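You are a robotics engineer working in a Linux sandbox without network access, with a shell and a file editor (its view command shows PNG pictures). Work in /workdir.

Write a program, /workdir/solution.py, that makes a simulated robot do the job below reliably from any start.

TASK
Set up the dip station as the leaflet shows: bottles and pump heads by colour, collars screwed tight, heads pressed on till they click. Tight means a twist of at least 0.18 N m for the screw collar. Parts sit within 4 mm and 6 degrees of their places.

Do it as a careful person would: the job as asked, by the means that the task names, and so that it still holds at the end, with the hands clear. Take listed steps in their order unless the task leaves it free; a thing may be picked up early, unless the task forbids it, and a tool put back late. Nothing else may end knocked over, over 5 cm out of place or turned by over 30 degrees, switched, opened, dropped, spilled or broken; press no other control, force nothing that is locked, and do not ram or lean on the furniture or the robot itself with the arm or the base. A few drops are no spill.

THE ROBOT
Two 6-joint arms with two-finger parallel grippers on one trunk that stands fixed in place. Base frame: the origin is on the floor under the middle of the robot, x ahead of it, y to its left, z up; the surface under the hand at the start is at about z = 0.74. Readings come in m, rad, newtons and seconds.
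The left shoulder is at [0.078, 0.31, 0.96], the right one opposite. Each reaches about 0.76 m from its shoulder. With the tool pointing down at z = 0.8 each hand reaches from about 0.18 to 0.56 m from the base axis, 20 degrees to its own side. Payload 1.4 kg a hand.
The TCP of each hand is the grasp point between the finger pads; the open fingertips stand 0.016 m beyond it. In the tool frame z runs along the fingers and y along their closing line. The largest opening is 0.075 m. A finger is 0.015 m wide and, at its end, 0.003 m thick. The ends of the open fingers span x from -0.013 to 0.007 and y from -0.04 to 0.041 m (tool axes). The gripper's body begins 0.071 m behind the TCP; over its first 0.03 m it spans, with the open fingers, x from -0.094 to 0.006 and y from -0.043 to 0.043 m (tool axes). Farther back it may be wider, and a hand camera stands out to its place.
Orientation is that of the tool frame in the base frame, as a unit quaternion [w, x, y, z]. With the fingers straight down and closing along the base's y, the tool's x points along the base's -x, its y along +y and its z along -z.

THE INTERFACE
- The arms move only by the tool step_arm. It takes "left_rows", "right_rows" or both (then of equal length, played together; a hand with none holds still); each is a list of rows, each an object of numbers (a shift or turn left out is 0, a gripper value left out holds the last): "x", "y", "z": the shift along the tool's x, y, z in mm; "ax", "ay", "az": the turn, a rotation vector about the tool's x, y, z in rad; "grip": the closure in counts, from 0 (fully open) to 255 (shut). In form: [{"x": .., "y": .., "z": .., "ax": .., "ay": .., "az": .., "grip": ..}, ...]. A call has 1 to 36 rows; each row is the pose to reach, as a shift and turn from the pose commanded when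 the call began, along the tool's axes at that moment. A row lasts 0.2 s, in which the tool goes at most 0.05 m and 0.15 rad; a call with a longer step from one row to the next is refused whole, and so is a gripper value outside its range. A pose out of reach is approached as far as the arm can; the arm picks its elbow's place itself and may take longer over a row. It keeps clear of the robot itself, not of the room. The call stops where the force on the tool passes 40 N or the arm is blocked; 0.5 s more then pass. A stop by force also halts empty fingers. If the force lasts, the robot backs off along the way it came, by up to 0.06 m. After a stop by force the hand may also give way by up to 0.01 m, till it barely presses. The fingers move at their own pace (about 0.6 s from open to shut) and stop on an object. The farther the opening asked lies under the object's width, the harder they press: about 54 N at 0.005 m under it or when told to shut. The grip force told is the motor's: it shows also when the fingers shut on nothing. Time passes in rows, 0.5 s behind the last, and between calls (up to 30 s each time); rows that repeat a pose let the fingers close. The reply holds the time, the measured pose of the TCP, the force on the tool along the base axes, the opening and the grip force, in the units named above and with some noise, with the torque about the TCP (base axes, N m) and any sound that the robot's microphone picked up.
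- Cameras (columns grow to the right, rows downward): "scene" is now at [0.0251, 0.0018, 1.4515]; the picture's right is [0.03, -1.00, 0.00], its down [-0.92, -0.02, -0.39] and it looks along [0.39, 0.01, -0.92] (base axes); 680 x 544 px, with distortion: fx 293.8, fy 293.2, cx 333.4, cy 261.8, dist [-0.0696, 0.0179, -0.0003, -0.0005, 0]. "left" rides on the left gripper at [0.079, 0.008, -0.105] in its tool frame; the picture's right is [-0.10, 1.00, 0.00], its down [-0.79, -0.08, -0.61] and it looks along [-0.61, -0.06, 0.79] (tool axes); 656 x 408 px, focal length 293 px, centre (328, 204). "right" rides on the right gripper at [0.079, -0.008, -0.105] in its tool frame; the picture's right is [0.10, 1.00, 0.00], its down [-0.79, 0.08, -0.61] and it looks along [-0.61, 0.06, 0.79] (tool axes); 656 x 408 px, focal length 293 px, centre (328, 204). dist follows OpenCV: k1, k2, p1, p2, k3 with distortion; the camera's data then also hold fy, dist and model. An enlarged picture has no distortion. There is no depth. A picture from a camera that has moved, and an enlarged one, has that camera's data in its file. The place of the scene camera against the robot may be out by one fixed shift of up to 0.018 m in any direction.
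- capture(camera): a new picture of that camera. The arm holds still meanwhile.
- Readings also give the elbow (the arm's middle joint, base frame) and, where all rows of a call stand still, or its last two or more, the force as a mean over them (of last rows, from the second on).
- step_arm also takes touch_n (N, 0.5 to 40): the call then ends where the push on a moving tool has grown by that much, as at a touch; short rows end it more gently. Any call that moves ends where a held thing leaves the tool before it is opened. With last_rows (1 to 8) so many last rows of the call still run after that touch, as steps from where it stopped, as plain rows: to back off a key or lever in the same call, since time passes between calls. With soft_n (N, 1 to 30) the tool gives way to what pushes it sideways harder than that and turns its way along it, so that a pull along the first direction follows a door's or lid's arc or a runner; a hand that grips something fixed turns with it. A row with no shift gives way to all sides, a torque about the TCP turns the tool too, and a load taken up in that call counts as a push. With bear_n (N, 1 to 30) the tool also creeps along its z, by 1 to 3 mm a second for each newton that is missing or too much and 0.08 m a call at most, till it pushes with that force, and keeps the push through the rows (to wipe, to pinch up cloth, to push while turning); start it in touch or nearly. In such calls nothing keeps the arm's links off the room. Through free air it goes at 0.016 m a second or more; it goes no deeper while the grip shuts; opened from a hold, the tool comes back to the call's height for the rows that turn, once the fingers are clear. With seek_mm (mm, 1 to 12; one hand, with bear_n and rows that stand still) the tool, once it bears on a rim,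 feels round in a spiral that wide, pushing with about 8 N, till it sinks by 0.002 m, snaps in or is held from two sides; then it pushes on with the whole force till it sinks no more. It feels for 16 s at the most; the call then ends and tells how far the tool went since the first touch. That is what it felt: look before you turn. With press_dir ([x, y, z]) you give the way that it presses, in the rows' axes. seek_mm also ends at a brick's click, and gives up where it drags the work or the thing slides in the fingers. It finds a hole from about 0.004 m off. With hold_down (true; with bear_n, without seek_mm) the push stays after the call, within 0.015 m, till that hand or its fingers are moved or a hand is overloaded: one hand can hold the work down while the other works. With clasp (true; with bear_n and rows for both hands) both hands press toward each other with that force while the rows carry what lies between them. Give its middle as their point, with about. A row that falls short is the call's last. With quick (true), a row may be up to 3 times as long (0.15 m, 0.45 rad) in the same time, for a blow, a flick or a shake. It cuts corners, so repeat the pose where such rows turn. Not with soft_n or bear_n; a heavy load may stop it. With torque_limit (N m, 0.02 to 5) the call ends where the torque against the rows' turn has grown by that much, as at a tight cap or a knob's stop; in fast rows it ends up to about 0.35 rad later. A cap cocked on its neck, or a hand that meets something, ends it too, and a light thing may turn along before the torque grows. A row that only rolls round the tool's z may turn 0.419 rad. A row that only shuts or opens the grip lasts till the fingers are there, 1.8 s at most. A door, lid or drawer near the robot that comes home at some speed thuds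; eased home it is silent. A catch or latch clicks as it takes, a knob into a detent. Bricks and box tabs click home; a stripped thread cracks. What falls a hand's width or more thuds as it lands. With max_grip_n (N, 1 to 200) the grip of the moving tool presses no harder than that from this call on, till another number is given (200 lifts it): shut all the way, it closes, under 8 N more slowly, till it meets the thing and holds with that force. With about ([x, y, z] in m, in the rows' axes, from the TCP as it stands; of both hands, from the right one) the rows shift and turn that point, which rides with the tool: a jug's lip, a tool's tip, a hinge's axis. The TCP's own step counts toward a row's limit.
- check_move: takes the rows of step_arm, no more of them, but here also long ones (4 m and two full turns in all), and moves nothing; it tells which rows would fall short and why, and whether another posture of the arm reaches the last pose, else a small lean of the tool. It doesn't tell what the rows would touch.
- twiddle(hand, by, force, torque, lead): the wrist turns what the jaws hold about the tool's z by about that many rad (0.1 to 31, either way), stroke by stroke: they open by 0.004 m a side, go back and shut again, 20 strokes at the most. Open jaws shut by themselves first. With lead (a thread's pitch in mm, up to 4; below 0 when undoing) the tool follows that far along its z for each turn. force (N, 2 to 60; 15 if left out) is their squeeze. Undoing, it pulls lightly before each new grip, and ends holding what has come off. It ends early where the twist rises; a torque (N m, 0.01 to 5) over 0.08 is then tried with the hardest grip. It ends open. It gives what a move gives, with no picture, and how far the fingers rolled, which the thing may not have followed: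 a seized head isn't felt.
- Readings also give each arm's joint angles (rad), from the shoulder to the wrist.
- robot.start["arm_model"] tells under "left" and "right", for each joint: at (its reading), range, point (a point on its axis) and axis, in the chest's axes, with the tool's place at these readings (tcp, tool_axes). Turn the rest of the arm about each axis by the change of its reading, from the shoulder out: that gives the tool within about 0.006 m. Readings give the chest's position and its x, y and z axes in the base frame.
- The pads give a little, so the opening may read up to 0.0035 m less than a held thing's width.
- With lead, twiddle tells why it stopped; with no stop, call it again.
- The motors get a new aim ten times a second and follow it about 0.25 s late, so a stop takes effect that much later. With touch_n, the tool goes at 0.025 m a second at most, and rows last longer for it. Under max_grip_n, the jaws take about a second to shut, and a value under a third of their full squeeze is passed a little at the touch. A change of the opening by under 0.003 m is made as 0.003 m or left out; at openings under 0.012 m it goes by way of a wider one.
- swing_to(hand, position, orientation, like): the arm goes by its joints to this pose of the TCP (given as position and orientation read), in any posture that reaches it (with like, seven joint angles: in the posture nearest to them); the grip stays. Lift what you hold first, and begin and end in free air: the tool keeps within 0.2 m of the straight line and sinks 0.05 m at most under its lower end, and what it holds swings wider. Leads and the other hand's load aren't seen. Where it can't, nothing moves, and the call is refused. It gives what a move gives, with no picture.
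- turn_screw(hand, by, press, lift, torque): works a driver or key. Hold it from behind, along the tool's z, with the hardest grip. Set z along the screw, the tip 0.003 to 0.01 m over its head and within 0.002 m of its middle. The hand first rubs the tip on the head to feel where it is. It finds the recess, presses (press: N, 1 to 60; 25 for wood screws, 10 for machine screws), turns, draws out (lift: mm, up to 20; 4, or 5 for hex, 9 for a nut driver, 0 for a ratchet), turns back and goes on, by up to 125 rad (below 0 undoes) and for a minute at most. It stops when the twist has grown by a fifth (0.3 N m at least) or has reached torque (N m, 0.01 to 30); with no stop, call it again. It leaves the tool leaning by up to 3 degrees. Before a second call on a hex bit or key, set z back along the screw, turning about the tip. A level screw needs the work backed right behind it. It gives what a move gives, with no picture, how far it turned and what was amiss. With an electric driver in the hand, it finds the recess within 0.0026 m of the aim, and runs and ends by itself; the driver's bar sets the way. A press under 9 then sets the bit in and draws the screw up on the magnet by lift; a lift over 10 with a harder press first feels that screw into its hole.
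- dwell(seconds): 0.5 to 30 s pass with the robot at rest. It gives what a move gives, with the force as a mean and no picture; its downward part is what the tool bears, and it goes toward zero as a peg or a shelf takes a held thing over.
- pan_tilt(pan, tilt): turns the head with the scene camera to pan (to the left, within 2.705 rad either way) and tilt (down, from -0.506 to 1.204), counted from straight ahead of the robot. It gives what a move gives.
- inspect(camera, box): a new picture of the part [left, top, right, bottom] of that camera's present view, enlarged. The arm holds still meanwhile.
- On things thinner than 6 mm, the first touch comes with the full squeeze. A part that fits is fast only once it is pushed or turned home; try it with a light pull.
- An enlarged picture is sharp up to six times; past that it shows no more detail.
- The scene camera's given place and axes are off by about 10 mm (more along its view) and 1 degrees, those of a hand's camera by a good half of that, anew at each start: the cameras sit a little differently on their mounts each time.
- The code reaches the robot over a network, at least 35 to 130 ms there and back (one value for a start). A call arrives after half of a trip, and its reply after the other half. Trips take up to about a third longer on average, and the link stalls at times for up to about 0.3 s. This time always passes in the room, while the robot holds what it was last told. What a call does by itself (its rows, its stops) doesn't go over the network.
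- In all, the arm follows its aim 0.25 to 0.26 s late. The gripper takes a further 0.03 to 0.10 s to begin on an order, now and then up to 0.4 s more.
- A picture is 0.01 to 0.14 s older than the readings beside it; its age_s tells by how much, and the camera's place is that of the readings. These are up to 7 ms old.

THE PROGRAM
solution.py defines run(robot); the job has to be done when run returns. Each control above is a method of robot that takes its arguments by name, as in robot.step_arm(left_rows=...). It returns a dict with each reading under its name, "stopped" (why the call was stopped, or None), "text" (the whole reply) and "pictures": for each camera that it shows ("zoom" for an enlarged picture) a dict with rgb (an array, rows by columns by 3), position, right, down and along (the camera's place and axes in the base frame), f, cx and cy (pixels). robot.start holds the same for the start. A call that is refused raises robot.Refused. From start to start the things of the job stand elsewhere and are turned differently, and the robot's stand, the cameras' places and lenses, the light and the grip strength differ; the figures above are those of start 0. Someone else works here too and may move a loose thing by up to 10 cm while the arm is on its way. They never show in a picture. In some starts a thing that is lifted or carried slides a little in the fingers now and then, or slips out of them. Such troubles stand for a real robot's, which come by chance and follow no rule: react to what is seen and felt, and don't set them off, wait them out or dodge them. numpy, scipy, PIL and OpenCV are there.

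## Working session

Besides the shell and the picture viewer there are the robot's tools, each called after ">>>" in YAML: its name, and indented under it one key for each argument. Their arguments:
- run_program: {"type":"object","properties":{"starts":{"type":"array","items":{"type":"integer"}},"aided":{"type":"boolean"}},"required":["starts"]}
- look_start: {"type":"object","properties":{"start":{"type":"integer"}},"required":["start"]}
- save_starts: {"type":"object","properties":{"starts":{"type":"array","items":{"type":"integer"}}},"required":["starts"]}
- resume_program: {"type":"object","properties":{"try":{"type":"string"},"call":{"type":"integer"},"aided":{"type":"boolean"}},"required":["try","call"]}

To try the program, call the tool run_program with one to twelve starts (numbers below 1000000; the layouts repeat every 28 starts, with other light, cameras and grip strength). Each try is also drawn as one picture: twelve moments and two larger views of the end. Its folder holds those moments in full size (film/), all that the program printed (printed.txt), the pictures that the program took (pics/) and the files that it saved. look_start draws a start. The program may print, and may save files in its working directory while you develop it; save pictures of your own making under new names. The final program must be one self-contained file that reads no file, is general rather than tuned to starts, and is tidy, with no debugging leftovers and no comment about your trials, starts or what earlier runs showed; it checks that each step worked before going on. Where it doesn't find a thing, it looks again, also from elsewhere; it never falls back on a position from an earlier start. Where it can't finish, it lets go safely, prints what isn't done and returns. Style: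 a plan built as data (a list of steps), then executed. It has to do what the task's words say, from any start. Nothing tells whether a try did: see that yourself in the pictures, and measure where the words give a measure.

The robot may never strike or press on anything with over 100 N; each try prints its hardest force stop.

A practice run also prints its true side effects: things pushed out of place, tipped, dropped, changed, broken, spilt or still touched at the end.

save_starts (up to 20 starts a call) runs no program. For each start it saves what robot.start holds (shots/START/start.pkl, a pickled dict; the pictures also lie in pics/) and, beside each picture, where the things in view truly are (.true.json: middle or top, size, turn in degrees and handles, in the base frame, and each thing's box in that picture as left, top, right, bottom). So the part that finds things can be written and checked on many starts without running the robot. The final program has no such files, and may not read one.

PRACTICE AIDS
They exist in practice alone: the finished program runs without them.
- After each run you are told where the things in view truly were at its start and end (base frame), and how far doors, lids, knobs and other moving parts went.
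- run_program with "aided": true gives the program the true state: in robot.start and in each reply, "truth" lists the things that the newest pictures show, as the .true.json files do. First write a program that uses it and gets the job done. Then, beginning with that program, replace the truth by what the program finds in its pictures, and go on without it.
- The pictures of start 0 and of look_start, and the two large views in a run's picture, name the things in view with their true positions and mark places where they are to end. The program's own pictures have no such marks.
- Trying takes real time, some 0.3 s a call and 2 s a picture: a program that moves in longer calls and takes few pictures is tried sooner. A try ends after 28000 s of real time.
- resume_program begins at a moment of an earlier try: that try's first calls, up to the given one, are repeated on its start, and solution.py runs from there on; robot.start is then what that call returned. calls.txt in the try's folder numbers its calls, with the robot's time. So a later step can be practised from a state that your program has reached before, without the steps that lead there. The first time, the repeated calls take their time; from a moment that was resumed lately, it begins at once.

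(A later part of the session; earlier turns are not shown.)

```bash
cd /workdir && cat src/g_plan.py src/e_arm.py
```

```text
# ---------------------------------------------------------------- planning

LEANS = np.arange(-170, 181, 10) * DEG
BACK_OFF = 45 * MM
BODY = np.array([(x, y, z, 17) for x in (-8, -36, -66, -80) for y in (-28, 0, 28) for z in (-75, -95)] +
                [(-44, 0, -118, 42), (-44, 0, -150, 42), (20, 0, -118, 18), (45, 0, -120, 15), (68, 0, -120, 15)]) * MM
FINGER_SKIN = skin(finger_solids(1, True)[:2], 8 * MM)
PAD_SKIN = np.array([(x * MM, side, z * MM) for side in (-1, 1) for z in range(15, -50, -4)
                     for x in np.linspace(6, -7 + 0.8 * (z - 15), 4 + (15 - z) // 8)])

# Tool places for the left hand, mirrored for the right one: x, y, z over the table, heading and lean in degrees.
PARK = (0.46, 0.37, 0.27, -55, 45)
VIEWS = ((0.30, 0.14, 0.29, -12, 20), (0.42, 0.20, 0.25, -35, 38), (0.33, 0.33, 0.28, 8, 18), (0.34, 0.25, 0.24, -45, 0))
MORE_VIEWS = ((0.28, 0.22, 0.22, 0, -5), (0.42, 0.40, 0.25, -35, 10), (0.42, 0.10, 0.24, 30, 25), (0.36, 0.06, 0.25, -10, 10),
              (0.30, 0.42, 0.24, 10, 0), (0.48, 0.30, 0.27, 0, 35))

Place = namedtuple('Place', 'pose lift')
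Grasp = namedtuple('Grasp', 'hand pose width')


def view_pose(hand, view):
    x, y, z, heading, lean = view
    return pose((x, y * hand.sign, TABLE + z), tool_axes(heading * hand.sign * DEG, lean * DEG))


def watch_pose(hand, point):
    """The parking pose, with the fingers raised so far that a point shows below their tips."""
    sight = point - view_pose(hand, PARK)[:3, 3]
    return view_pose(hand, (*PARK[:4], min(np.arctan2(norm(sight[:2]) + 0.13, -sight[2]) / DEG - 19, 62)))


def swung(p, centre, angle, rise=0.):
    """A pose turned about the upright through a centre."""
    return upright(centre + UP * rise, angle) @ pose(-centre) @ p


def grasp_of(kind, heading, lean):
    """The tool's pose in the axes of the thing that it holds."""
    return pose(UP * (kind.height if abs(lean) < 105 * DEG else kind.low), tool_axes(heading, lean)) @ pose(-kind.point)


def finger_points(opening):
    return np.vstack([(FINGER_SKIN + [0, opening / 2, 0]) * [1, side, 1] for side in (1, -1)])


def carried_by(poses, points):
    return points @ poses[:, :3, :3].transpose(0, 2, 1) + poses[:, None, :3, 3]


def least_gaps(frames, poses, points, cap=0.06):
    """For each pose, how near the points that it carries come to the frames."""
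    return gaps(frames, carried_by(poses, points).reshape(-1, 3), cap).reshape(len(poses), -1).min(1)


def backed_off(poses, distance=BACK_OFF):
    return poses @ pose(-UP * distance)


def raised(poses, height):
    return pose(UP * height) @ poses


class Planner:
    """Chooses grasps and ways that are in reach and clear of what is known."""

    def __init__(self, scene):
        self.scene, self.failed = scene, []
        x, y, z = scene.hands[0].linkage.base / MM
        self.trunk = Frame('trunk', [box((-200, x + 90), (-y - 130, y + 130), (0, z - 55), 'any'),
                                     box((-100, 40), (-50, 50), (0, 1600), 'any')])

    def balls(self, hand, poses, angles):
        """Centres and radii of balls that cover the gripper's body, its camera and the forearm."""
        joints = hand.linkage.reach(angles + hand.calibration[:6])[1] + hand.calibration[10:13]
        gripper = np.vstack([BODY, np.r_[apply(hand.camera.local, -UP * 9 * MM), 17 * MM]])
        forearm = [joints[:, 1] + share * (joints[:, 2] - joints[:, 1]) for share in (.5, .75, 1)] + [joints[:, 3]]
        centres = np.concatenate([carried_by(poses, gripper[:, :3]), np.stack(forearm, 1)], 1)
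        return centres, np.r_[gripper[:, 3], [42 * MM] * 4]

    def clearance(self, hand, poses, opening, thing=None, carried=False, parked=False):
        """For each pose the room to the joints' limits, and the gaps at the fingers and at all else that moves."""
        scene, angles = self.scene, hand.postures(poses)
        room, fingers, body = hand.linkage.room(angles), np.zeros(len(poses)), np.zeros(len(poses))
        reached = room > 0
        if not reached.any():
            return room, fingers, body
        poses, obstacles = poses[reached], [scene.table, self.trunk] + scene.known(thing, hand.held)
        points = np.vstack([finger_points(opening)] + ([apply(thing.local, thing.skin)] if carried else []))
        fingers[reached] = least_gaps(obstacles, poses, points)
        centres, radii = self.balls(hand, poses, angles[reached])
        gap = gaps(obstacles, centres.reshape(-1, 3)).reshape(len(poses), -1) - radii
        other = next(h for h in scene.hands if h is not hand)
        other_pose = view_pose(other, PARK) if parked else other.pose
        other_centres, other_radii = self.balls(other, other_pose[None], other.postures([other_pose]))
        apart = norm(centres[:, :, None] - other_centres) - radii[:, None] - other_radii
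        body[reached] = np.minimum(gap.min(1), apart.min((1, 2)) - 15 * MM)
        return room, fingers, body

    def fitting(self, thing, grasps, width):
        """How well the gripper keeps clear of a thing's other parts in each grasp, from 0 to 1."""
        model = [Frame('', thing.solids)]
        pads = least_gaps(model, grasps, PAD_SKIN * [1, width / 2 + 6 * MM, 1], 0.01)
        body = gaps(model, carried_by(grasps, BODY[:, :3]).reshape(-1, 3)).reshape(len(grasps), -1) - BODY[:, 3]
        return np.clip(np.minimum(pads / (2.6 * MM), body.min(1) / (4 * MM)), 0, 1)

    def ease(self, hand, thing, place, grasps, width, ease, slant=0.3):
        """How easy each of these grasps is for the thing at a place, at most as given; 0 where it can't be had."""
        poses = place.pose @ grasps
        ease = ease * (np.abs(poses[:, 2, 1]) < slant) * (poses[:, 2, 2] < -0.1)
        for stage, extra in ((poses, 10), (raised(poses, place.lift), 0), (backed_off(poses), 14), (backed_off(poses, 20 * MM), 14)):
            live = ease > 0
            if live.any():
                room, fingers, body = self.clearance(hand, stage[live], width + extra * MM, thing, parked=True)
                ease[live] = np.min([ease[live], (room - 0.04) / 0.3, (body - 2 * MM) / (12 * MM), fingers / (1.2 * MM)], 0)
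        for failed in self.failed:
            ease[(norm(poses[:, :3, 3] - failed[:3, 3]) < 15 * MM) & (np.sum(poses[:, :3, :3] * failed[:3, :3], (1, 2)) > 2.85)] *= 0.3
        angles = hand.postures(poses)
        return np.maximum(ease, 0) * (1 - 0.15 * np.abs(angles[:, 4]) - 0.05 * np.abs(angles[:, 5]) - 0.05 * np.abs(angles[:, 3] - 0.5))

    def hop(self, thing, goal, relays):
        """The first grasp and place on the easiest way to a goal, by way of relay places where one grasp won't do,
        and whether that place is the goal. None if there is no way."""
        kind, hands = thing.kind, self.scene.hands
        grasps = np.array([grasp_of(kind, heading * DEG, lean) for lean in LEANS for heading in kind.headings])
        places, eases, free = [], [], self.fitting(thing, grasps, kind.width)
        for more in ([Place(thing.world, self.way_out(thing)), goal], *relays):
            places += more
            for place in more:
                forward = ((place.pose @ grasps)[:, 2, 0] < 0.1) | (tilt_of(place.pose) > 30 * DEG)
                eases.append([self.ease(hand, thing, place, grasps, kind.width, free * forward) for hand in hands])
            table = np.array(eases).reshape(len(places), len(hands), len(LEANS), 360 // kind.period, -1)
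            best = table.max(3).reshape(len(places), -1)
            cost = 1 + 0.6 / np.maximum([np.minimum(row, best).max(1) for row in best], 1e-9)
            to_goal = np.where(np.arange(len(places)) == 1, 0, np.inf)
            for _ in range(3):
                to_goal = np.minimum(to_goal, (cost + to_goal).min(1))
            first = 1 + np.argmin((cost[0] + to_goal)[1:])
            total = cost[0, first] + to_goal[first]
            if total < (3.4 if len(places) == 2 else 6.5) or not best[0].any():
                break
        if total > 1e3:
            return None
        side, lean, heading = np.unravel_index(np.minimum(best[0], best[first]).argmax(), table[0, :, :, 0].shape)
        here, there = (kind.headings[table[k, side, lean, :, heading].argmax() * table.shape[4] + heading] for k in (0, first))
        place = Place(places[first].pose @ upright((0, 0, 0), (there - here) * DEG), places[first].lift)
        return Grasp(hands[side], grasp_of(kind, here * DEG, LEANS[lean]), kind.width), place, first == 1

    def rescue(self, thing, tilt, least):
        """Of the grasps that take a thing from where it lies with at least this ease, one in which it can be put down
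        nearest to a tilt; or None."""
        place, leans = Place(thing.world, self.way_out(thing)), np.array([tool_axes(0, lean * DEG)[2] for lean in range(-34, 49, 2)])
        choices = [(-np.inf, None)]
        for middle, width, headings, reaches in thing.pinches:
            ways = [tool_axes(heading * DEG, lean) for heading in ((0, 180) if headings is None else headings) for lean in LEANS]
            ways = [pose(np.array(middle) * MM, turn([(headings is None) * np.pi / 2, 0, 0]) @ axes) for axes in ways]
            for reach in reaches:
                grasps = np.array(ways) @ pose(np.array([3, 0, reach - 16]) * MM)
                miss = np.abs(np.arccos(np.clip(grasps[:, 2, :3] @ leans.T, -1, 1)) - tilt).min(1) / DEG
                slant = np.abs((thing.world @ grasps)[:, 2, 1])
                spare = least_gaps(self.scene.known(thing), thing.world @ grasps, finger_points((width + 14) * MM), 4 * MM) / (4 * MM)
                free = self.fitting(thing, grasps, width * MM) * (0.6 if reach == reaches[0] else 0.45) * (1 - slant / 2) * spare
                for hand in self.scene.hands:
                    ease = self.ease(hand, thing, place, grasps, width * MM, free, 0.6)
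                    merit = np.where(ease > least, ease - miss / 200 - np.digitize(miss, (22, 120)), -np.inf)
                    choices.append((merit.max(), Grasp(hand, grasps[merit.argmax()], width * MM)))
        return max(choices, key=lambda choice: choice[0])[1]

    def release(self, hand, tilt):
        """The handiest free place on the table for what a hand holds, as near to this tilt as the gripper's room allows."""
        thing = hand.held
        points = np.vstack([apply(thing.local, thing.skin), finger_points(hand.opening + 14 * MM) + UP * 2 * MM])
        spots = [(x, y, TABLE) for x in (0.34, 0.42, 0.5) for y in np.arange(-0.42, 0.43, 0.06)] + [(*hand.pose[:2, 3], TABLE)]
        leans = [pose(axes=tool_axes(0, lean * DEG)) for lean in range(-40, 71, 2)]
        for leaning in sorted(leans, key=lambda leaning: abs(tilt_of(leaning @ thing.local) - tilt)):
            leaning = raised(leaning, -apply(leaning, points)[:, 2].min())
            if (apply(leaning, np.r_[BODY[:, :3], [hand.camera.local[:3, 3]]])[:, 2] - np.r_[BODY[:, 3], 20 * MM]).min() < 6 * MM:
                continue
            poses = np.array([upright(spot, heading * DEG) @ leaning for spot in spots for heading in range(-90, 91, 30)])
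            free = least_gaps(self.scene.known(thing), poses, points[::3])
            ease = self.ease(hand, thing, Place(np.eye(4), 20 * MM), poses, hand.opening, np.clip(free / 0.04 - 0.3, 0, 1))
            if ease.max() > 0.15:
                best = np.argmax((ease > 0) * (2 + ease - 2 * norm(poses[:, :3, 3] - hand.pose[:3, 3])))
                return Place(poses[best] @ thing.local, 20 * MM)
        raise Trouble(f'there is no place to put the {thing.name} down')

    def arc(self, thing):
        """The hand, lean and two headings between which a round thing can be turned farthest where it sits."""
        headings, arcs = np.arange(-90, 91, 5) * DEG, []
        for hand in self.scene.hands:
            for lean in np.array([50, 60, 70]) * DEG:
                poses = pose(thing.position) @ np.array([grasp_of(thing.kind, heading, lean) for heading in headings])
                room, fingers, body = self.clearance(hand, poses, thing.kind.width + 10 * MM, thing, parked=True)
                ends = np.flatnonzero(np.diff(np.r_[0, (room > 0.1) & (fingers > 1.5 * MM) & (body > 12 * MM), 0]))
                arcs += [(min(b - a, 19) - 3 * lean, hand, lean, headings[b - 1], headings[a]) for a, b in ends.reshape(-1, 2)]
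        if not arcs:
            raise Trouble(f'there is no room to turn the {thing.name}')
        return max(arcs, key=lambda arc: arc[0])[1:]

    def vantages(self, spot):
        """Two hands and their poses, well apart, from which a spot shows best."""
        points, rated = spot + np.array([(x, y, z) for x in (-20, 20) for y in (-20, 20) for z in (0, 15)]) * MM, []
        for hand in self.scene.hands:
            size, focal, _ = hand.lens
            for tool in [view_pose(hand, view) for view in VIEWS + MORE_VIEWS] + [watch_pose(hand, spot)]:
                camera = tool @ hand.camera.local
                local, sight = apply(inverse(camera), points), points - camera[:3, 3]
                gripper = [Frame('', finger.solids, tool @ pose([0, side * FULL_OPENING / 2, 0]))
                           for finger, side in zip(hand.fingers, (1, -1))]
                shows = np.all(np.abs(local[:, :2]) * focal < local[:, 2:] * (size / 2 - 15), 1) & \
                    (cast(self.scene.known() + gripper, camera[:3, 3], unit(sight))[0] > norm(sight) - 5 * MM)
                rated.append((shows.mean() ** 2 * (0.5 - unit(sight[0])[2]) / (0.4 + norm(sight[0])), unit(sight[0]), hand, tool))
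        first = max(rated, key=lambda view: view[0])
        second = max(rated, key=lambda view: view[0] * min(norm(view[1] - first[1]), 0.6) ** 2)
        return first[2:], second[2:]

    def way_out(self, thing):
        """How far a thing has to be lifted to be clear of what it sits in."""
        lifts = np.arange(5, 130, 5) * MM
        gap = least_gaps(self.scene.known(thing), np.array([raised(thing.world, lift) for lift in lifts]), thing.skin)
        return lifts[gap < 1.5 * MM].max(initial=15 * MM) + 15 * MM

    def route(self, hand, goal, step):
        """The shortest clear way of a few: straight, or over what lies between."""
        start, routes = hand.pose, [[goal]]
        for rise in np.arange(0, 0.22, 0.03):
            top = max(start[2, 3], goal[2, 3]) + rise
            for inward in (0, 0.06, 0.13):
                ends = [shifted(p, UP * (top - p[2, 3]) + inward * unit((hand.linkage.base - p[:3, 3]) * [1, 1, 0]))
                        for p in (start, goal)]
                lifted, over = (raised(p, min(top - p[2, 3], 0.06)) for p in (start, goal))
                routes += [[ends[0], goal], [ends[1], goal], [*ends, goal], [lifted, *ends, over, goal]]
        routes.sort(key=lambda route: norm(np.diff([p[:3, 3] for p in [start] + route], axis=0)).sum())
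        best = -np.inf, None
        for route in routes:
            for long_way in (False, True):
                legs = list(zip([start] + route, route))
                path = np.concatenate([between(a, b, 12 * MM, long_way and norm(difference(a, b)[3:]) > 1) for a, b in legs])
< truncated lines 240-304 >
...t = poses[:, :3, 3] + poses[:, :3, :3] @ self.wrist - self.base
        heading = np.arctan2(wrist[:, 1], wrist[:, 0])
        axes = turn(-heading[:, None] * UP) @ poses[:, :3, :3]
        slope = np.arctan2(axes[:, 0, 2], axes[:, 2, 2]) % (2 * np.pi)
        out, up = norm(wrist[:, :2]) - inset - last * np.sin(slope), wrist[:, 2] - last * np.cos(slope)
        bend = np.arccos(np.clip((out ** 2 + up ** 2 - upper ** 2 - lower ** 2) / (2 * upper * lower), -1, 1))
        shoulder = np.arctan2(out, up) - np.arctan2(lower * np.sin(bend), upper + lower * np.cos(bend))
        return np.c_[heading, shoulder, bend, slope - shoulder - bend, -np.arcsin(np.clip(axes[:, 1, 2], -1, 1)),
                     np.arctan2(axes[:, 1, 0], axes[:, 1, 1])]

    def room(self, angles):
        """How far each posture is from a joint's limit or a straight elbow, in rad."""
        limit = np.minimum(angles - self.limits[0], self.limits[1] - angles).min(1)
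        return np.minimum(limit, np.minimum((angles[:, 2] - 0.2) / 2, 1.3 - np.abs(angles[:, 4])))

    def sag(self, angles, calibration):
        """What the joints truly stand beyond their readings: an offset, and a give under the arm's weight."""
        poses, joints = self.reach(angles)
        out = poses[:, None, :3, 3] - joints
        side = np.c_[-np.sin(angles[:, 0]), np.cos(angles[:, 0]), np.zeros(len(angles))]
        axes = np.stack([side, side, side, unit(np.cross(side, joints[:, 3] - joints[:, 2]))], 1)
        return calibration[:6] - np.pad(np.cross(axes, out)[..., 2] * calibration[6:10], ((0, 0), (1, 1)))

    def true_poses(self, angles, calibration):
        base, tool = self.misplacement(calibration)
        return base @ self.reach(angles + self.sag(angles, calibration))[0] @ tool

    def read_angles(self, poses, calibration):
        """The joint readings at which the tool truly stands at these poses."""
        base, tool = self.misplacement(calibration)
        angles = self.angles(inverse(base) @ poses @ inverse(tool))
        readings = angles - self.sag(angles - calibration[:6], calibration)
        readings[angles[:, 2] == 0, 2] = 0
        return readings

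    def misplacement(self, calibration):
        return nudged(pose(self.base), calibration[10:16]) @ pose(-self.base), nudged(np.eye(4), calibration[16:])

    def sensitivity(self, angles, calibration):
        """How the true pose changes with each number of the calibration."""
        here = self.true_poses(angles[None], calibration)[0]
        return np.array([difference(self.true_poses(angles[None], calibration + step)[0], here)
                         for step in np.eye(len(calibration)) * 1e-5]).T / 1e-5

    def calibration_spread(self):
        """Joint offsets, gives, and misplacements of base and tool; the base makes up for the offsets near the robot."""
        root = block_diag(np.diag([.7, 1, 1, 3.5, 2.5, 3]) * DEG, np.eye(4) * 0.025, spread((5, 5, 8), .5), spread(1, .25))
        home = self.angles(pose(self.base + [.26, 0, .05], tool_axes(0, 0))[None])[0]
        root[10:13, :10] = -self.sensitivity(home, np.zeros(len(root)))[:3, :10] @ root[:10, :10]
        return root


class Belief:
    """The joint covariance of all that is estimated, in named blocks."""

    def __init__(self):
        self.blocks, self.covariance = {}, np.zeros((0, 0))

    def loosen(self, key, root, keep=1.):
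        """Scales what is known about a block by keep, and adds doubt."""
        if key not in self.blocks:
            self.blocks[key] = slice(len(self.covariance), len(self.covariance) + len(root))
            self.covariance = np.pad(self.covariance, (0, len(root)))
        block = self.blocks[key]
        self.covariance[block] *= keep
        self.covariance[:, block] *= keep
        self.covariance[block, block] += root @ root.T

    def rows(self, parts):
        """A pose's change as a linear map of the whole state, from its map of each block."""
        out = np.zeros((6, len(self.covariance)))
        for key, part in parts.items():
            out[:, self.blocks[key]] = part
        return out


class Hand:
    """One arm: where its tool truly is, and how to move it there."""

    SLACK, JOLT = spread(1, 0.2), spread(0.6, 0.1)

    def __init__(self, robot, side, belief, hands):
        self.robot, self.side, self.belief, self.hands = robot, side, belief, hands
        start = robot.start
        self.sign = 1 if side == 'left' else -1
        self.linkage = Linkage(start['arm_model'][side], pose(start['chest position'], np.array(start['chest axes']).T))
        self.frame = Frame(side, PALM)
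        self.fingers = [Frame('finger', finger_solids(s, s == self.sign), parent=self.frame) for s in (1, -1)]
        lens = start['pictures'][side]
        self.lens = np.array(lens['rgb'].shape[1::-1]), lens['f'], np.array([lens['cx'], lens['cy']])
        self.told_mount = inverse(self.told_pose(start)) @ camera_pose(lens)
        self.camera = Frame('camera', local=self.told_mount, parent=self.frame)
        self.tint, self.held = np.zeros(3), None
        root = self.linkage.calibration_spread()
        self.calibration, self.slack, self.backlash, self.drift = np.zeros(len(root)), np.zeros(6), np.zeros(6), np.zeros(6)
        belief.loosen(self, root)
        belief.loosen(self.frame, self.SLACK)
        self.angles = self.readings = self.aim = self.linkage.angles(self.told_pose(start)[None])[0]
        self.read(start)

    @property
    def pose(self):
        return self.frame.local

    def told_pose(self, reply):
        w, x, y, z = reply[self.side + '_orientation']
        return pose(reply[self.side + '_position'], Rotation.from_quat([x, y, z, w]).as_matrix())

    def locate(self, told, aims=()):
        """Takes in a reading of the tool's pose, reached by way of these joint aims."""
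        readings, way, run = self.linkage.angles(told[None])[0], [self.readings], np.zeros(6)
        for aim in aims:
            way.append(np.clip(way[-1], aim + self.drift - FRICTION, aim + self.drift + FRICTION))
            run = np.where((way[-1] - way[-2]) * run < 0, 0, run) + way[-1] - way[-2]
        self.run = np.where(np.abs(run) > 0.008, run, run + readings - way[-1])
        way = [self.readings, *np.where(np.abs(way - way[-1]) < 0.008, readings, way)[1:], readings]
        for step in np.diff(way, axis=0):
            self.backlash = np.clip(self.backlash - step, -BACKLASH, BACKLASH)
        moved = np.abs(way - self.readings).max()
        keep = np.exp(-moved / 0.25)
        self.belief.loosen(self.frame, self.SLACK * np.sqrt(1 - keep ** 2) + self.JOLT * min(moved / 0.006, 1) * keep, keep)
        self.readings, self.angles, self.slack = readings, readings + self.backlash, self.slack * keep
        self.frame.local = nudged(self.linkage.true_poses(self.angles[None], self.calibration)[0], self.slack)

    def read(self, reply, aims=()):
        self.locate(self.told_pose(reply), aims)
        self.opening = reply[self.side + '_opening']
        self.force = np.array(reply.get(self.side + '_mean force', reply[self.side + '_force']), float)
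        self.torque = np.array(reply[self.side + '_torque'], float)
        for finger, side in zip(self.fingers, (1, -1)):
            finger.local = pose([0, side * self.opening / 2, 0])

    def dependence(self):
        return {self: self.linkage.sensitivity(self.angles, self.calibration), self.frame: np.eye(6)}

    def correct(self, change):
        """Takes in a change of what is believed; what the calibration doesn't explain of it counts as slack."""
        self.frame.local = nudged(self.pose, self.belief.rows(self.dependence()) @ change)
        self.calibration = self.calibration + change[self.belief.blocks[self]]
        self.slack = difference(self.pose, self.linkage.true_poses(self.angles[None], self.calibration)[0])

    def call(self, name, aims=(), **arguments):
        try:
            reply = getattr(self.robot, name)(**arguments)
        except self.robot.Refused as refusal:
            raise Trouble(f'the robot refused a call: {refusal}') from None
        for hand in self.hands:
            if hand.side + '_orientation' in reply:
                hand.read(reply, aims if hand is self and not reply['stopped'] else ())
        return reply

    def picture(self, zoom=None):
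        """A new picture; round a point to zoom on, it is enlarged till a pixel there is under half a millimetre."""
        if zoom is None:
            data = self.call('capture', camera=self.side)['pictures'][self.side]
        else:
            (size, focal, centre), point = self.lens, apply(inverse(self.camera.world), zoom)
            half = size / 2 * np.clip(0.45 * MM * focal / point[2], 0.2, 1)
            middle = np.clip(point[:2] / point[2] * focal + centre, half, size - half)
            data = self.call('inspect', camera=self.side, box=[int(v) for v in (*middle - half, *middle + half)])['pictures']['zoom']
        self.locate(camera_pose(data) @ inverse(self.told_mount))
        fingers = [Frame('finger', f.solids, f.local, self.frame) for f in self.fingers]
        return Picture(data, self.camera, [self.frame] + fingers, self.tint)

    def postures(self, poses):
        return self.linkage.read_angles(np.asarray(poses), self.calibration)

    def follow(self, path, opening=None, rest=1, run_up=False, **options):
        """Plays true tool poses, leading each joint by its friction and backlash. What load or push there is stays.
        With a run-up, every joint slides into the last pose, and always from the same side."""
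        band, postures = FRICTION + BACKLASH, list(self.postures([nudged(p, -self.slack) for p in path]))
        postures[-1:-1] = [postures[-1] - share * RUN_UP for share in (1, 1, 0.5)] * run_up
        self.aim, self.drift, aims, last = self.aim + self.drift, np.zeros(6), [], self.angles
        lead = np.clip((self.aim - self.angles) / band, -1, 1)
        for angles in postures:
            lead, last = np.clip(lead + (angles - last) / 0.003, -1, 1), angles
            aims.append(angles + lead * band)
        return self.play(aims + aims[-1:] * rest, opening, **options)

    def reckon(self, sliding):
        """Finds how far the aims that the joints follow have drifted from those kept here, by load and by the scatter of the
        robot's command. A joint that slides trails its aim by its friction; it also tells of those that stick."""
        low, high = (self.readings - self.aim + FRICTION * np.where(side * sliding < -0.0025, -side, side) for side in (-1, 1))
        miss = np.clip(self.drift, low, high) - self.drift
        tool = self.linkage.reach(self.readings[None])[0][0]
        scatter = self.linkage.angles(np.array([shifted(tool, shift) for shift in np.eye(3) * 0.7 * MM])) - self.readings
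        covariance, telling = scatter.T @ scatter + np.diag(0.3 * FRICTION) ** 2, miss != 0
        change = covariance[:, telling] @ np.linalg.solve(covariance[telling][:, telling], miss[telling])
        self.drift = np.clip(self.drift + change, low, high)

    def play(self, aims, opening=None, **options):
        """Plays joint aims as rows, split where they are too long, until a call is stopped."""
        ends = [self.aim, *aims]
        poses = self.linkage.reach(np.array(ends))[0]
        counts = [int(norm(difference(a, b).reshape(2, 3) / [[0.045], [0.135]]).max()) + 1 for a, b in zip(poses, poses[1:])]
        aims = [aim for a, b, count in zip(ends, aims, counts) for aim in np.linspace(a, b, count + 1)[1:]]
        for first in range(0, len(aims), 36):
            start, *poses = self.linkage.reach(np.array([self.aim, *aims[first:first + 36]]))[0]
            steps = [difference(inverse(start) @ p, np.eye(4)) * [1e3, 1e3, 1e3, 1, 1, 1] for p in poses]
            rows = [dict(zip(('x', 'y', 'z', 'ax', 'ay', 'az'), map(float, step))) for step in steps]
            if opening is not None:
                rows[0]['grip'] = int(np.clip(255 * (1 - opening / FULL_OPENING), 0, 255))
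            if 'bear_n' in options:
                options['press_dir'] = [float(v) for v in -start[2, :3]]
            reply = self.call('step_arm', aims[first:first + 36], **{self.side + '_rows': rows}, **options)
            self.aim, stopped = aims[first + len(rows) - 1], reply['stopped'] or ''
            if "row's line" in stopped:
                way = np.vstack([np.linspace(a, b, 8) for a, b in zip(aims, aims[1:] + aims[-1:])])
                self.aim = way[norm(self.linkage.reach(way)[0][:, :3, 3] - reply[self.side + '_position']).argmin()]
            elif stopped or 'bear_n' in options:
                self.aim, self.drift = self.readings, np.zeros(6)
            self.reckon(self.run * (not stopped))
            if stopped:
                break
        if self.held and self.opening < 3 * MM:
            thing, self.held = self.held, None
            thing.hand_to(None)
            thing.trust = LOST
            raise Trouble(f'the {thing.name} slipped out of the fingers')
        return reply

    def still(self, rows=1, opening=None, **options):
        return self.play([self.aim] * rows, opening, **options)

    def press(self, force, rows):
        """Adds to the downward push, leading each soft joint by what it gives, so that the tool keeps its pose."""
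        here, *moved = self.linkage.reach(np.vstack([self.angles, self.angles + 1e-4 * np.eye(6)]))[0][:, 2, 3]
        give = force * COMPLIANCE * (here - np.array(moved)) / 1e-4
        return self.play([self.aim + give * min(row / rows, 1) for row in range(1, rows + 3)])

    def move(self, goal, step=0.02, **options):
        return self.follow(between(self.pose, goal, step), **options)

    def settle(self, goal, tolerance, tries):
        """Brings the tool, or the foot of what it holds, onto a goal close by."""
        point = self.held.local if self.held else np.eye(4)
        for _ in range(tries):
            if norm(difference(goal @ point, self.pose @ point) * [1, 1, .35, .04, .04, .06]) < tolerance:
                break
            self.move(goal, run_up=True)


def camera_pose(data):
    return pose(data['position'], Rotation.from_matrix(np.array([data['right'], data['down'], data['along']]).T).as_matrix())


def between(a, b, step, long_way=False):
    """Poses on the straight way from a to b, b included; the turn about the upright is made apart from the rest."""
    spin = yaw_of(b[:3, :3] @ a[:3, :3].T)
    lean = turn_vector(turn(-UP * spin) @ b[:3, :3] @ a[:3, :3].T)
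    spin -= long_way * np.sign(spin) * 2 * np.pi
    count = int(max(norm(b[:3, 3] - a[:3, 3]), 0.3 * (abs(spin) + norm(lean))) / step) + 1
    shares = np.arange(1, count + 1)[:, None] / count
    poses = np.tile(np.eye(4), (count, 1, 1))
    poses[:, :3, 3] = a[:3, 3] + shares * (b[:3, 3] - a[:3, 3])
    poses[:, :3, :3] = turn(shares * spin * UP) @ turn(shares * lean) @ a[:3, :3]
    return poses
```

```bash
cd /workdir && sed -n 232,260p src/g_plan.py; sed -n 1,50p src/e_arm.py; cat src/f_scene.py
```

```text
                lifted, over = (raised(p, min(top - p[2, 3], 0.06)) for p in (start, goal))
                routes += [[ends[0], goal], [ends[1], goal], [*ends, goal], [lifted, *ends, over, goal]]
        routes.sort(key=lambda route: norm(np.diff([p[:3, 3] for p in [start] + route], axis=0)).sum())
        best = -np.inf, None
        for route in routes:
            for long_way in (False, True):
                legs = list(zip([start] + route, route))
                path = np.concatenate([between(a, b, 12 * MM, long_way and norm(difference(a, b)[3:]) > 1) for a, b in legs])
                angles = hand.postures(path)
                if hand.linkage.room(angles)[len(path) // 8:].min() <= 0.02 or \
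                        np.abs(np.diff([hand.angles, *angles], axis=0)).max() > 0.5:
                    continue
                _, fingers, body = self.clearance(hand, path, hand.opening, hand.held, hand.held is not None)
                gap = np.minimum(fingers, body)
                from_ends = [gap[k] - 4 * MM + 0.2 * norm(path[:, :3, 3] - path[k, :3, 3]) for k in (0, -1)]
                spare = np.min(gap - np.minimum(16 * MM, np.min(from_ends, 0)))
                if spare > best[0]:
                    best = spare, np.concatenate([between(a, b, step, long_way and norm(difference(a, b)[3:]) > 1)
                                                  for a, b in legs]), gap.min()
                if spare >= 0:
                    return best[1]
                break
        if best[1] is None or best[0] < -10 * MM:
            raise Trouble(f'no clear way for the {hand.side} hand')
        return best[1]


# ---------------------------------------------------------------- arms

JOINTS = [0, 1, 3, 4, 5, 6]
FRICTION = np.array([1.2, 5.5, 1.5, 11, 10, 7.5]) * 1e-3
BACKLASH = np.array([2.7, 1.6, 1, 1, 2.5, 1]) * 1e-3
COMPLIANCE = np.array([5, 5, 4, 85, 85, 85]) * 1e-3
RUN_UP = np.array([3, 11, 8, -17, 8, 8]) * 1e-3
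FULL_OPENING = 75 * MM
LOST, SEEN, SURE = range(3)


class Trouble(Exception):
    """A step didn't work; it may be tried again."""


class Linkage:
    """An arm as the robot describes it: a turning base, three parallel joints, a wrist swing and a roll."""

    def __init__(self, model, chest):
        points = apply(chest, np.array(model['point'])[JOINTS])
        axes = unit(np.array(model['axis'])[JOINTS]) @ chest[:3, :3].T
        tool = chest @ pose(model['tcp'], Rotation.from_matrix(np.array(model['tool_axes']).T).as_matrix())
        wrist = points[4] + axes[4] * ((points[5] - points[4]) @ axes[4])
        self.base = np.r_[points[0, :2], points[1, 2]]
        self.lengths = norm(np.diff([self.base, *points[1:4], wrist], axis=0))
        self.wrist = apply(inverse(tool), wrist)
        start = self.angles(tool[None])[0]
        senses = np.sign(np.sum(axes * [difference(p, tool)[3:] for p in self.reach(start + 0.1 * np.eye(6))[0]], 1))
        self.limits = np.sort(start + senses * (np.array(model['range']).T - model['at'])[:, JOINTS], 0)

    def reach(self, angles):
        """Tool poses for rows of joint angles, and the places of shoulder, elbow, wrist pitch and wrist."""
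        slopes = np.c_[np.full(len(angles), np.pi / 2), np.cumsum(angles[:, 1:4], 1)]
        out = np.c_[np.cos(angles[:, 0]), np.sin(angles[:, 0]), np.zeros(len(angles))]
        links = np.sin(slopes)[..., None] * out[:, None] + np.cos(slopes)[..., None] * UP
        joints = self.base + np.cumsum(links * self.lengths[:, None], 1)
        poses = np.tile(np.eye(4), (len(angles), 1, 1))
        poses[:, :3, :3] = Rotation.from_euler('ZYX', np.c_[angles[:, 0], slopes[:, 3], angles[:, 4]]).as_matrix() @ \
            turn(angles[:, 5:] * UP)
        poses[:, :3, 3] = joints[:, 3] - poses[:, :3, :3] @ self.wrist
        return poses, joints

    def angles(self, poses):
        """Joint angles for tool poses; the elbow is straight for those out of reach."""
        inset, upper, lower, last = self.lengths
        wrist = poses[:, :3, 3] + poses[:, :3, :3] @ self.wrist - self.base
        heading = np.arctan2(wrist[:, 1], wrist[:, 0])
        axes = turn(-heading[:, None] * UP) @ poses[:, :3, :3]


# ---------------------------------------------------------------- the scene

TABLE, FAR = 0.74, 0.7
SHAPE_ERROR = spread(0.15, 0.1)

Sighting = namedtuple('Sighting', 'change certainty share count weakest match ground shown present missing')


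class Thing(Frame):
    """A part: trust tells how well its place is known, haunts where it may sit other than on the table."""

    def __init__(self, kind, solids, colour=None):
        super().__init__(f'{colour} {kind}' if colour else kind, solids)
        self.kind, self.colour, self.trust, self.seated, self.haunts = KINDS[kind], colour, LOST, False, []
        self.skin, self.pinches, self.vain_searches = skin(solids, 9 * MM), PINCHES.get(kind), 0

    @property
    def points(self):
        return apply(self.world, self.skin)

    @property
    def loose(self):
        """Whether it lies about, free to be moved. A tall thing off the table is in a pocket or a hole."""
        return len(self.kind.headings) > 0 and not self.seated and not self.parent and \
            (self.kind.height < 50 * MM or self.points[:, 2].min() < TABLE + 3 * MM)

    def doubt(self, shift, rise, tilt, spin):
        """A spread in mm and degrees; a round thing's turn about its own axis can't be seen, and is left alone."""
        root, axis = spread((shift, shift, rise), (tilt, tilt, spin)), self.world[:3, 2]
        if self.kind.period < 30:
            root[3:] -= np.outer(axis, axis) @ root[3:]
        root[:3] += np.cross(root[3:].T, axis * [1, 1, 0] * -self.skin[:, 2].max() / 2).T
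        return root

    def on_table(self, shift, spin):
        return self.doubt(shift, 0.1, 0.03, spin) if tilt_of(self.world) < DEG else self.doubt(shift, 0.7, 1.5, spin)

    def in_grip(self, shift, swing):
        """A spread in tool axes: between the pads a thing may slide, swing about their line and, if round, spin."""
        lever = self.local[:3, 3] - self.kind.point
        spin = self.local[:3, 2] * (self.kind.period == 360) * 3 * swing * DEG
        root = np.c_[spread((shift, .3, shift), (.4, swing, .4)), np.r_[0, 0, 0, spin]]
        root[:3] += np.cross(root[3:].T, lever).T
        return root

    def resting(self, side):
        """Its pose on a level top at the origin, with this side down."""
        axes = Rotation.align_vectors([-UP], [unit(np.array(side, float))])[0].as_matrix()
        corners = np.vstack([solid.points for solid in self.solids]) @ axes.T
        return pose(np.r_[-axes[:2, 2] * self.skin[:, 2].max() / 2, -corners[:, 2].min()], axes)

    def toppled(self, place):
        """Where it comes to rest on the table when it is let go in this pose."""
        spins = [upright((0, 0, 0), yaw * DEG) for yaw in range(0, 360, self.kind.period)]
        rests = [rest @ spin for rest in map(self.resting, [-UP, *self.kind.sides]) for spin in spins]
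        rest = max(rests, key=lambda rest: round(rest[2, :3] @ place[2, :3], 6))
        rest = upright((0, 0, TABLE), yaw_of(place[:3, :3] @ rest[:3, :3].T)) @ rest
        return shifted(rest, (apply(place, self.skin) - apply(rest, self.skin)).mean(0) * [1, 1, 0])

    def rests(self, fallen=False):
        """The ways it may stand on the table, or lie if it may have fallen, as finely turned as its length asks."""
        if not len(self.kind.headings):
            return [upright((0, 0, 0), yaw * DEG) for yaw in range(-20, 21, 5)]
        rests = []
        for side in [-UP, *self.kind.sides * fallen]:
            rest, period = self.resting(side), self.kind.period if abs(side[2]) == 1 else 360
            step = max(10 * MM / norm(apply(rest, self.skin)[:, :2]).max() / DEG, 5)
            rests += [upright((0, 0, 0), yaw * DEG) @ rest for yaw in np.linspace(0, period, int(period / step) + 1, endpoint=False)]
        return rests

    def sits(self, seat):
        """Whether it is believed to be home in a seat."""
        miss = difference(self.world @ pose(UP * self.kind.height), seat @ pose(UP * self.kind.height))
        askew = abs(wrap(yaw_of(inverse(seat) @ self.world), self.kind.period * DEG)) * (self.kind.period > 30)
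        return norm(miss[:2]) < 3.5 * MM and abs(miss[2]) < 2.5 * MM and max(tilt_of(self.world), askew) < 4 * DEG


class Scene:
    """What is known of the things and the arms, and how pictures add to it."""

    def __init__(self, robot):
        self.belief, self.hands = Belief(), []
        self.hands += [Hand(robot, side, self.belief, self.hands) for side in ('left', 'right')]
        self.table = Frame('table', [box((200, 1000 * FAR), (-500, 500), (-20, 0), 'table', mute=True),
                                     box((-500, 1500), (-1000, 1000), (-200, -.1), 'any', mute=True)], pose(UP * TABLE))
        self.station, self.rack = Thing('station', station_solids(['any'] * 3)), Thing('rack', RACK)
        self.pan = Thing('pan', PAN)
        self.bottles = {colour: Thing('bottle', bottle_solids(colour), colour) for colour in COLOURS}
        self.heads = {colour: Thing('head', head_solids(colour), colour) for colour in COLOURS}
        self.pumps, self.collars = [Thing('pump', PUMP) for _ in range(3)], [Thing('collar', COLLAR) for _ in range(3)]
        self.things = [self.station, self.rack, *self.bottles.values(), self.pan, *self.collars, *self.heads.values(),
                       *self.pumps]
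        self.label_votes, self.surveyed = np.zeros((3, 3)), False

    def known(self, *but):
        return [thing for thing in self.things if thing.trust and thing not in but]

    def place(self, thing, place, doubt):
        """Sets what is believed of a thing's place anew."""
        thing.parent, thing.local, thing.trust = None, place, max(thing.trust, SEEN)
        self.belief.loosen(thing, doubt, keep=0)

    def pick_up(self, hand, thing, grasp):
        """Takes a thing as held in a grasp: the pads have centred it, and squared it to their faces."""
        thing.hand_to(hand.frame)
        hand.held, thing.seated = thing, False
        middle = thing.local @ grasp @ pose(thing.kind.point)
        middle = nudged(middle, np.r_[0, -middle[1, 3], 0, np.cross(middle[:3, 1], [0, 1, 0])])
        thing.local = middle @ inverse(grasp @ pose(thing.kind.point))
        self.belief.loosen(thing, thing.in_grip(2, 1), keep=0)
        self.belief.loosen(hand.frame, 2 * hand.SLACK)

    def calibrate_camera(self, hand):
        """Finds how the camera sits on the gripper, and its tint, from the fingers at three openings."""
        pictures = []
        for opening in (25 * MM, 50 * MM, FULL_OPENING):
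            hand.still(3, opening)
            pictures.append(hand.picture())
        seen = pictures[-1]
        inner = cv2.erode(seen.covered(seen.gripper[1:]), np.ones((41, 41))) > 0
        hand.tint[:] = (np.median(shade(seen.rgb[inner]), 0) - UP * FINGER_BRIGHTNESS) * [1, 1, .5]
        fingers = [finger for picture in pictures for finger in picture.gripper[1:]]
        fit = Fit(pictures, [], fingers, [hand.camera], spread(7, .45))
        if fit.support()[0] < 0.4:
            fit.undo()
            raise Trouble(f"the {hand.side} camera doesn't show its fingers as expected")

    def sight(self, pictures, wanted, chief=None):
        """What the pictures tell, by the wanted things' edges, of all that is believed. Changes nothing."""
        cameras = [picture.frame.parent for picture in pictures]
        hands = [hand for hand in self.hands if hand.frame in cameras or hand.held in wanted]
        rows = np.vstack([self.belief.rows(hand.dependence()) for hand in hands] + [
            self.belief.rows({thing: np.kron(np.eye(2), thing.parent.world[:3, :3] if thing.parent else np.eye(3))})
            for thing in wanted[::-1]])
        shared = rows @ self.belief.covariance
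        root = np.linalg.cholesky(shared @ rows.T + np.kron(np.eye(len(rows) // 6), SHAPE_ERROR ** 2))
        frames = [self.table] + self.known() + [part for hand in self.hands if hand.frame not in cameras
                                                for part in (hand.frame, *hand.fingers)]
        fit = Fit(pictures, frames, wanted, [hand.frame for hand in hands] + wanted[::-1], root)
        colours = max(paint_match(picture, frames, wanted[0]) for picture in pictures)
        fit.undo()
        gain = np.linalg.solve(root, shared).T
        shares = {thing: fit.support(thing)[0] for thing in wanted if list(fit.owner).count(thing) > 15}
        return Sighting(gain @ fit.state, gain @ (np.eye(len(root)) - fit.covariance) @ gain.T, *fit.support(chief),
                        fit.weakest(), *colours, [t for t in shares if shares[t] > 0.55], [t for t in shares if shares[t] < 0.35])

    def accept(self, sighting):
        self.belief.covariance -= sighting.certainty
        for thing in self.known():
            thing.local = nudged(thing.local, sighting.change[self.belief.blocks[thing]])
        for hand in self.hands:
            hand.correct(sighting.change)

    def look(self, hand, focus=None, zoom=None):
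        """Takes a picture, enlarged round a point if one is given, and sharpens by it all but the focus."""
        pictures = [hand.picture(zoom)]
        landmarks = [thing for thing in self.known(focus) if any(p.shows(apply(thing.world, thing.skin)) for p in pictures)]
        if landmarks:
            sighting = self.sight(pictures, landmarks)
            if sighting.share > 0.45 and sighting.count > 50:
                self.accept(sighting)
                for thing in sighting.present:
                    thing.trust = SURE
                for thing in sighting.missing:
                    if (thing.loose or thing is self.rack and not self.surveyed) and zoom is None:
                        self.find_again(pictures[0], thing)
        return pictures

    def confirm(self, pictures, thing, wider, *beside):
        """True if a thing shows about where it is believed to be, or within a wider spread; its place is then sharpened.
        What is held is also looked for lower down, as it may have slid."""
        believed, covariance = thing.local, self.belief.covariance.copy()
        trials = [(0.12, believed, covariance, self.sight(pictures, [thing, *beside], thing))]
        self.belief.covariance = covariance.copy()
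        self.belief.loosen(thing, wider)
        above = thing.points[:, 2].max() - apply(thing.parent.world, thing.kind.point)[2] if thing.parent else 0
        for slide in np.arange(0, np.clip(above, 0.001, 0.04), 0.008):
            if slide and max(trial[3].share * trial[3].match for trial in trials) > 0.5:
                break
            thing.local = shifted(believed, -slide * (thing.parent.world[2, :3] if thing.parent else UP))
            trials.append((0, thing.local, self.belief.covariance, self.sight(pictures, [thing, *beside], thing)))
        _, thing.local, self.belief.covariance, sighting = max(trials, key=lambda t: t[0] + t[3].share + t[3].weakest + t[3].match)
        good = sighting.share > 0.45 and sighting.count >= 12 and sighting.match > 0.6
        if good:
            self.accept(sighting)
            thing.trust = SURE
        else:
            thing.local, self.belief.covariance = believed, covariance
        return good

    def find_again(self, picture, thing):
        """Searches round the place of a thing that doesn't show there. Not found, it keeps that place with less trust."""
        before, trust = thing.world, thing.trust
        if tilt_of(before) > 5 * DEG or not self.find(picture, thing, before[:2, 3], (0.12, 0.12)):
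            thing.local = before
            self.place(thing, before, thing.on_table(1.5, 1.5))
            thing.trust = trust - 1

    def find(self, picture, thing, centre=(0.47, 0), span=(0.24, 0.54)):
        """Searches a picture for a thing that stands on the table. Far out, the leaflet could pass for a colourless one."""
        thing.trust, before, trials = LOST, thing.local, []
        for place in scan(picture, thing.solids, thing.rests(), self.known(), np.r_[centre, TABLE], span):
            thing.local = place
            doubt = thing.on_table(9, 8)
            self.place(thing, place, doubt)
            sighting = self.sight([picture], [thing])
            there = apply(nudged(place, sighting.change[self.belief.blocks[thing]]), thing.skin)
            share, ground, shown = (0.7, 0.8, 0.8) if thing is self.pan else (0.55, 0.5, 0.55)
            good = sighting.share > share and sighting.weakest > 0.35 and sighting.count >= 15 and sighting.match > 0.7 and \
                sighting.ground > ground and sighting.shown > shown and gaps(self.known(thing), there).min() > -3 * MM and \
                (thing.colour is not None or there[:, 0].max() < FAR)
            trials.append((good * sighting.share * sighting.match * np.sqrt(sighting.shown), place, doubt, sighting))
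        merit, place, doubt, sighting = max(trials, key=lambda trial: trial[0], default=(0,) * 4)
        if merit:
            self.place(thing, place, doubt)
            self.accept(sighting)
        else:
            thing.local, thing.trust = before, LOST
        return bool(merit)

    def trace(self, hand, zoom=None):
        picture, = self.look(hand, zoom=zoom)
        return Trace(picture, [self.table] + self.known())

    def spots(self, traces, thing):
        """Where, on the table or on other things, the traces agree best on a lost thing's paint."""
        cell, spots = 6 * MM, []
        grid = np.moveaxis(np.mgrid[0.2:FAR + 0.03:cell, -0.55:0.55:cell, TABLE + cell / 2:TABLE + 0.19:cell], 0, -1)
        gap = gaps([self.table] + self.known(), grid.reshape(-1, 3), 0.03).reshape(grid.shape[:3])
        votes = sum(trace.evidence(grid, thing.solids[0].paint) for trace in traces)
        votes = gaussian_filter(np.maximum(votes, -1) * (gap > 0) * (gap < 0.03), 1)
        votes[(grid[..., 0] > FAR - 0.02) & (thing.colour is None)] = 0
        while votes.max() > 0.4 and len(spots) < 4:
            spots.append(grid.reshape(-1, 3)[votes.argmax()])
            votes[norm(grid - spots[-1]) < 0.05] = 0
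        return spots

    def in_pan(self, thing):
        """The poses in which a thing may lie in the pan."""
        places = [shifted(rest, np.array([0, y, 4]) * MM) for rest in thing.rests(True) for y in range(-90, 91, 20)]
        return [self.pan.world @ place for place in places if np.all(np.abs(apply(place, thing.skin))[:, :2] < (26 * MM, 115 * MM))]

    def identify(self, traces, thing, places):
        """Fits a thing to close pictures from each of these poses on, and takes the best if it is good."""
        pictures, frames, before, trials = [trace.picture for trace in traces], [self.table] + self.known(), thing.local, []
        points, normals, paints = surface(thing.solids)
        for place in places:
            thing.local = place
            root = block_diag(*[spread(.5, .08)] * len(pictures), thing.doubt(4, 3, 7, 7) + SHAPE_ERROR)
            fit = Fit(pictures, frames + [thing], [thing], [picture.frame for picture in pictures] + [thing], root)
            (share, count), there = fit.support(), apply(thing.world, points)
            if share > 0.5 and count > 50 and fit.weakest() > 0.3 and gaps(frames, there).min() < 5 * MM and \
                    max(paint_match(picture, frames, thing)[0] for picture in pictures) > 0.7:
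                colour = np.mean([trace.evidence(there, paints, normals @ thing.world[:3, :3].T) for trace in traces])
                trials.append((count * (1.4 - 0.4 / share) * (2 + colour), thing.local))
                say('    trial %.2f %d w%.2f c%.2f tilt %.0f' % (share, count, fit.weakest(), colour, tilt_of(thing.world) / DEG)) if DEV.get('verbose') else 0
                DEV.setdefault('trials', {})[trials[-1][0]] = share, count, colour
            fit.undo()
        thing.local = before
        if trials:
            place = max(trials, key=lambda trial: trial[0])[1]
            lies = norm(apply(thing.toppled(place), points) - apply(place, points)).max() < 4.5 * MM
            thing.local, thing.trust = thing.toppled(place) if lies else place, SURE
            self.place(thing, thing.local, thing.on_table(2, 2) if lies else thing.doubt(2, 1.5, 2, 2))
            say('IDENTIFIED', thing.name, len(trials), 'of', len(places), '%.2f %d c%.2f' % DEV['trials'][max(t[0] for t in trials)], lies, 'tilt %.0f' % (tilt_of(thing.world) / DEG), rel(thing)[:3], truth_of(thing))
            for k, p in enumerate(pictures): p.frame.parent = Frame('ab'[k]); snap(p)
        return bool(trials)

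    def recognise(self, traces, thing, spots):
        """Looks for a thing in close pictures: where it was or may have dropped in, at spots of its paint, and in the pan."""
        shows = lambda point: all(trace.picture.shows(point[None], 20) for trace in traces)
        places = [place for place in (thing.world, *thing.haunts) if shows(apply(place, UP * thing.kind.height))]
        for spot in [spot for spot in spots if shows(spot)][:2]:
            places += guess_poses(traces, thing.solids, thing.rests(True), [self.table] + self.known(), spot)
        return self.identify(traces, thing, places) or self.pan.seated and not thing.colour and \
            self.identify(traces, thing, [place for place in self.in_pan(thing) if shows(place[:3, 3])])

    def take_stock(self, hand):
        """Takes a picture and searches it for all that hasn't been found yet. The pumps are expected in the rack."""
        picture, = self.look(hand)
        for thing in self.things:
            if not thing.trust and (thing is self.station or self.station.trust) and thing not in self.pumps:
                self.find(picture, thing)
        self.read_labels(picture)
        for pump, slot in zip(self.pumps, self.slots() if self.rack.trust else ()):
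            if not pump.trust:
                self.place(pump, slot, spread((2, 2, .5), (.5, .5, 0)))

    def slots(self):
        return [self.rack.world @ pose(np.array([0, y, RACK_TOP - FLANGE]) * MM) for y in RACK_Y]

    def read_labels(self, picture):
        """Adds up how well each pocket's label suits each colour."""
        if not self.station.trust:
            return
        eye, frames = picture.frame.position, [self.station] + self.known(self.station) + picture.gripper
        for votes, y in zip(self.label_votes, POCKET_Y):
            points = apply(self.station.world, np.array([(-30.7, y + dy, z) for dy in range(-22, 23, 4) for z in (28, 40)]) * MM)
            pixels, depth = picture.project(points)
            shows = (cast(frames, eye, unit(points - eye))[0] > norm(points - eye) - 2 * MM) & picture.inside(pixels) & (depth > 0)
            shades = shade(sample(picture.rgb, pixels)) - picture.tint
            votes += [likeness(shades, PAINTS.index(colour)) @ shows for colour in COLOURS]

    def labels(self):
        """The colours of the pockets from left to right, or None while they aren't clear."""
        order = max(permutations(range(3)), key=lambda order: self.label_votes[range(3), order].sum())
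        votes = self.label_votes[range(3), order]
        return [COLOURS[k] for k in order] if np.all(votes > 5 + 0.6 * self.label_votes.sum(1)) else None
```

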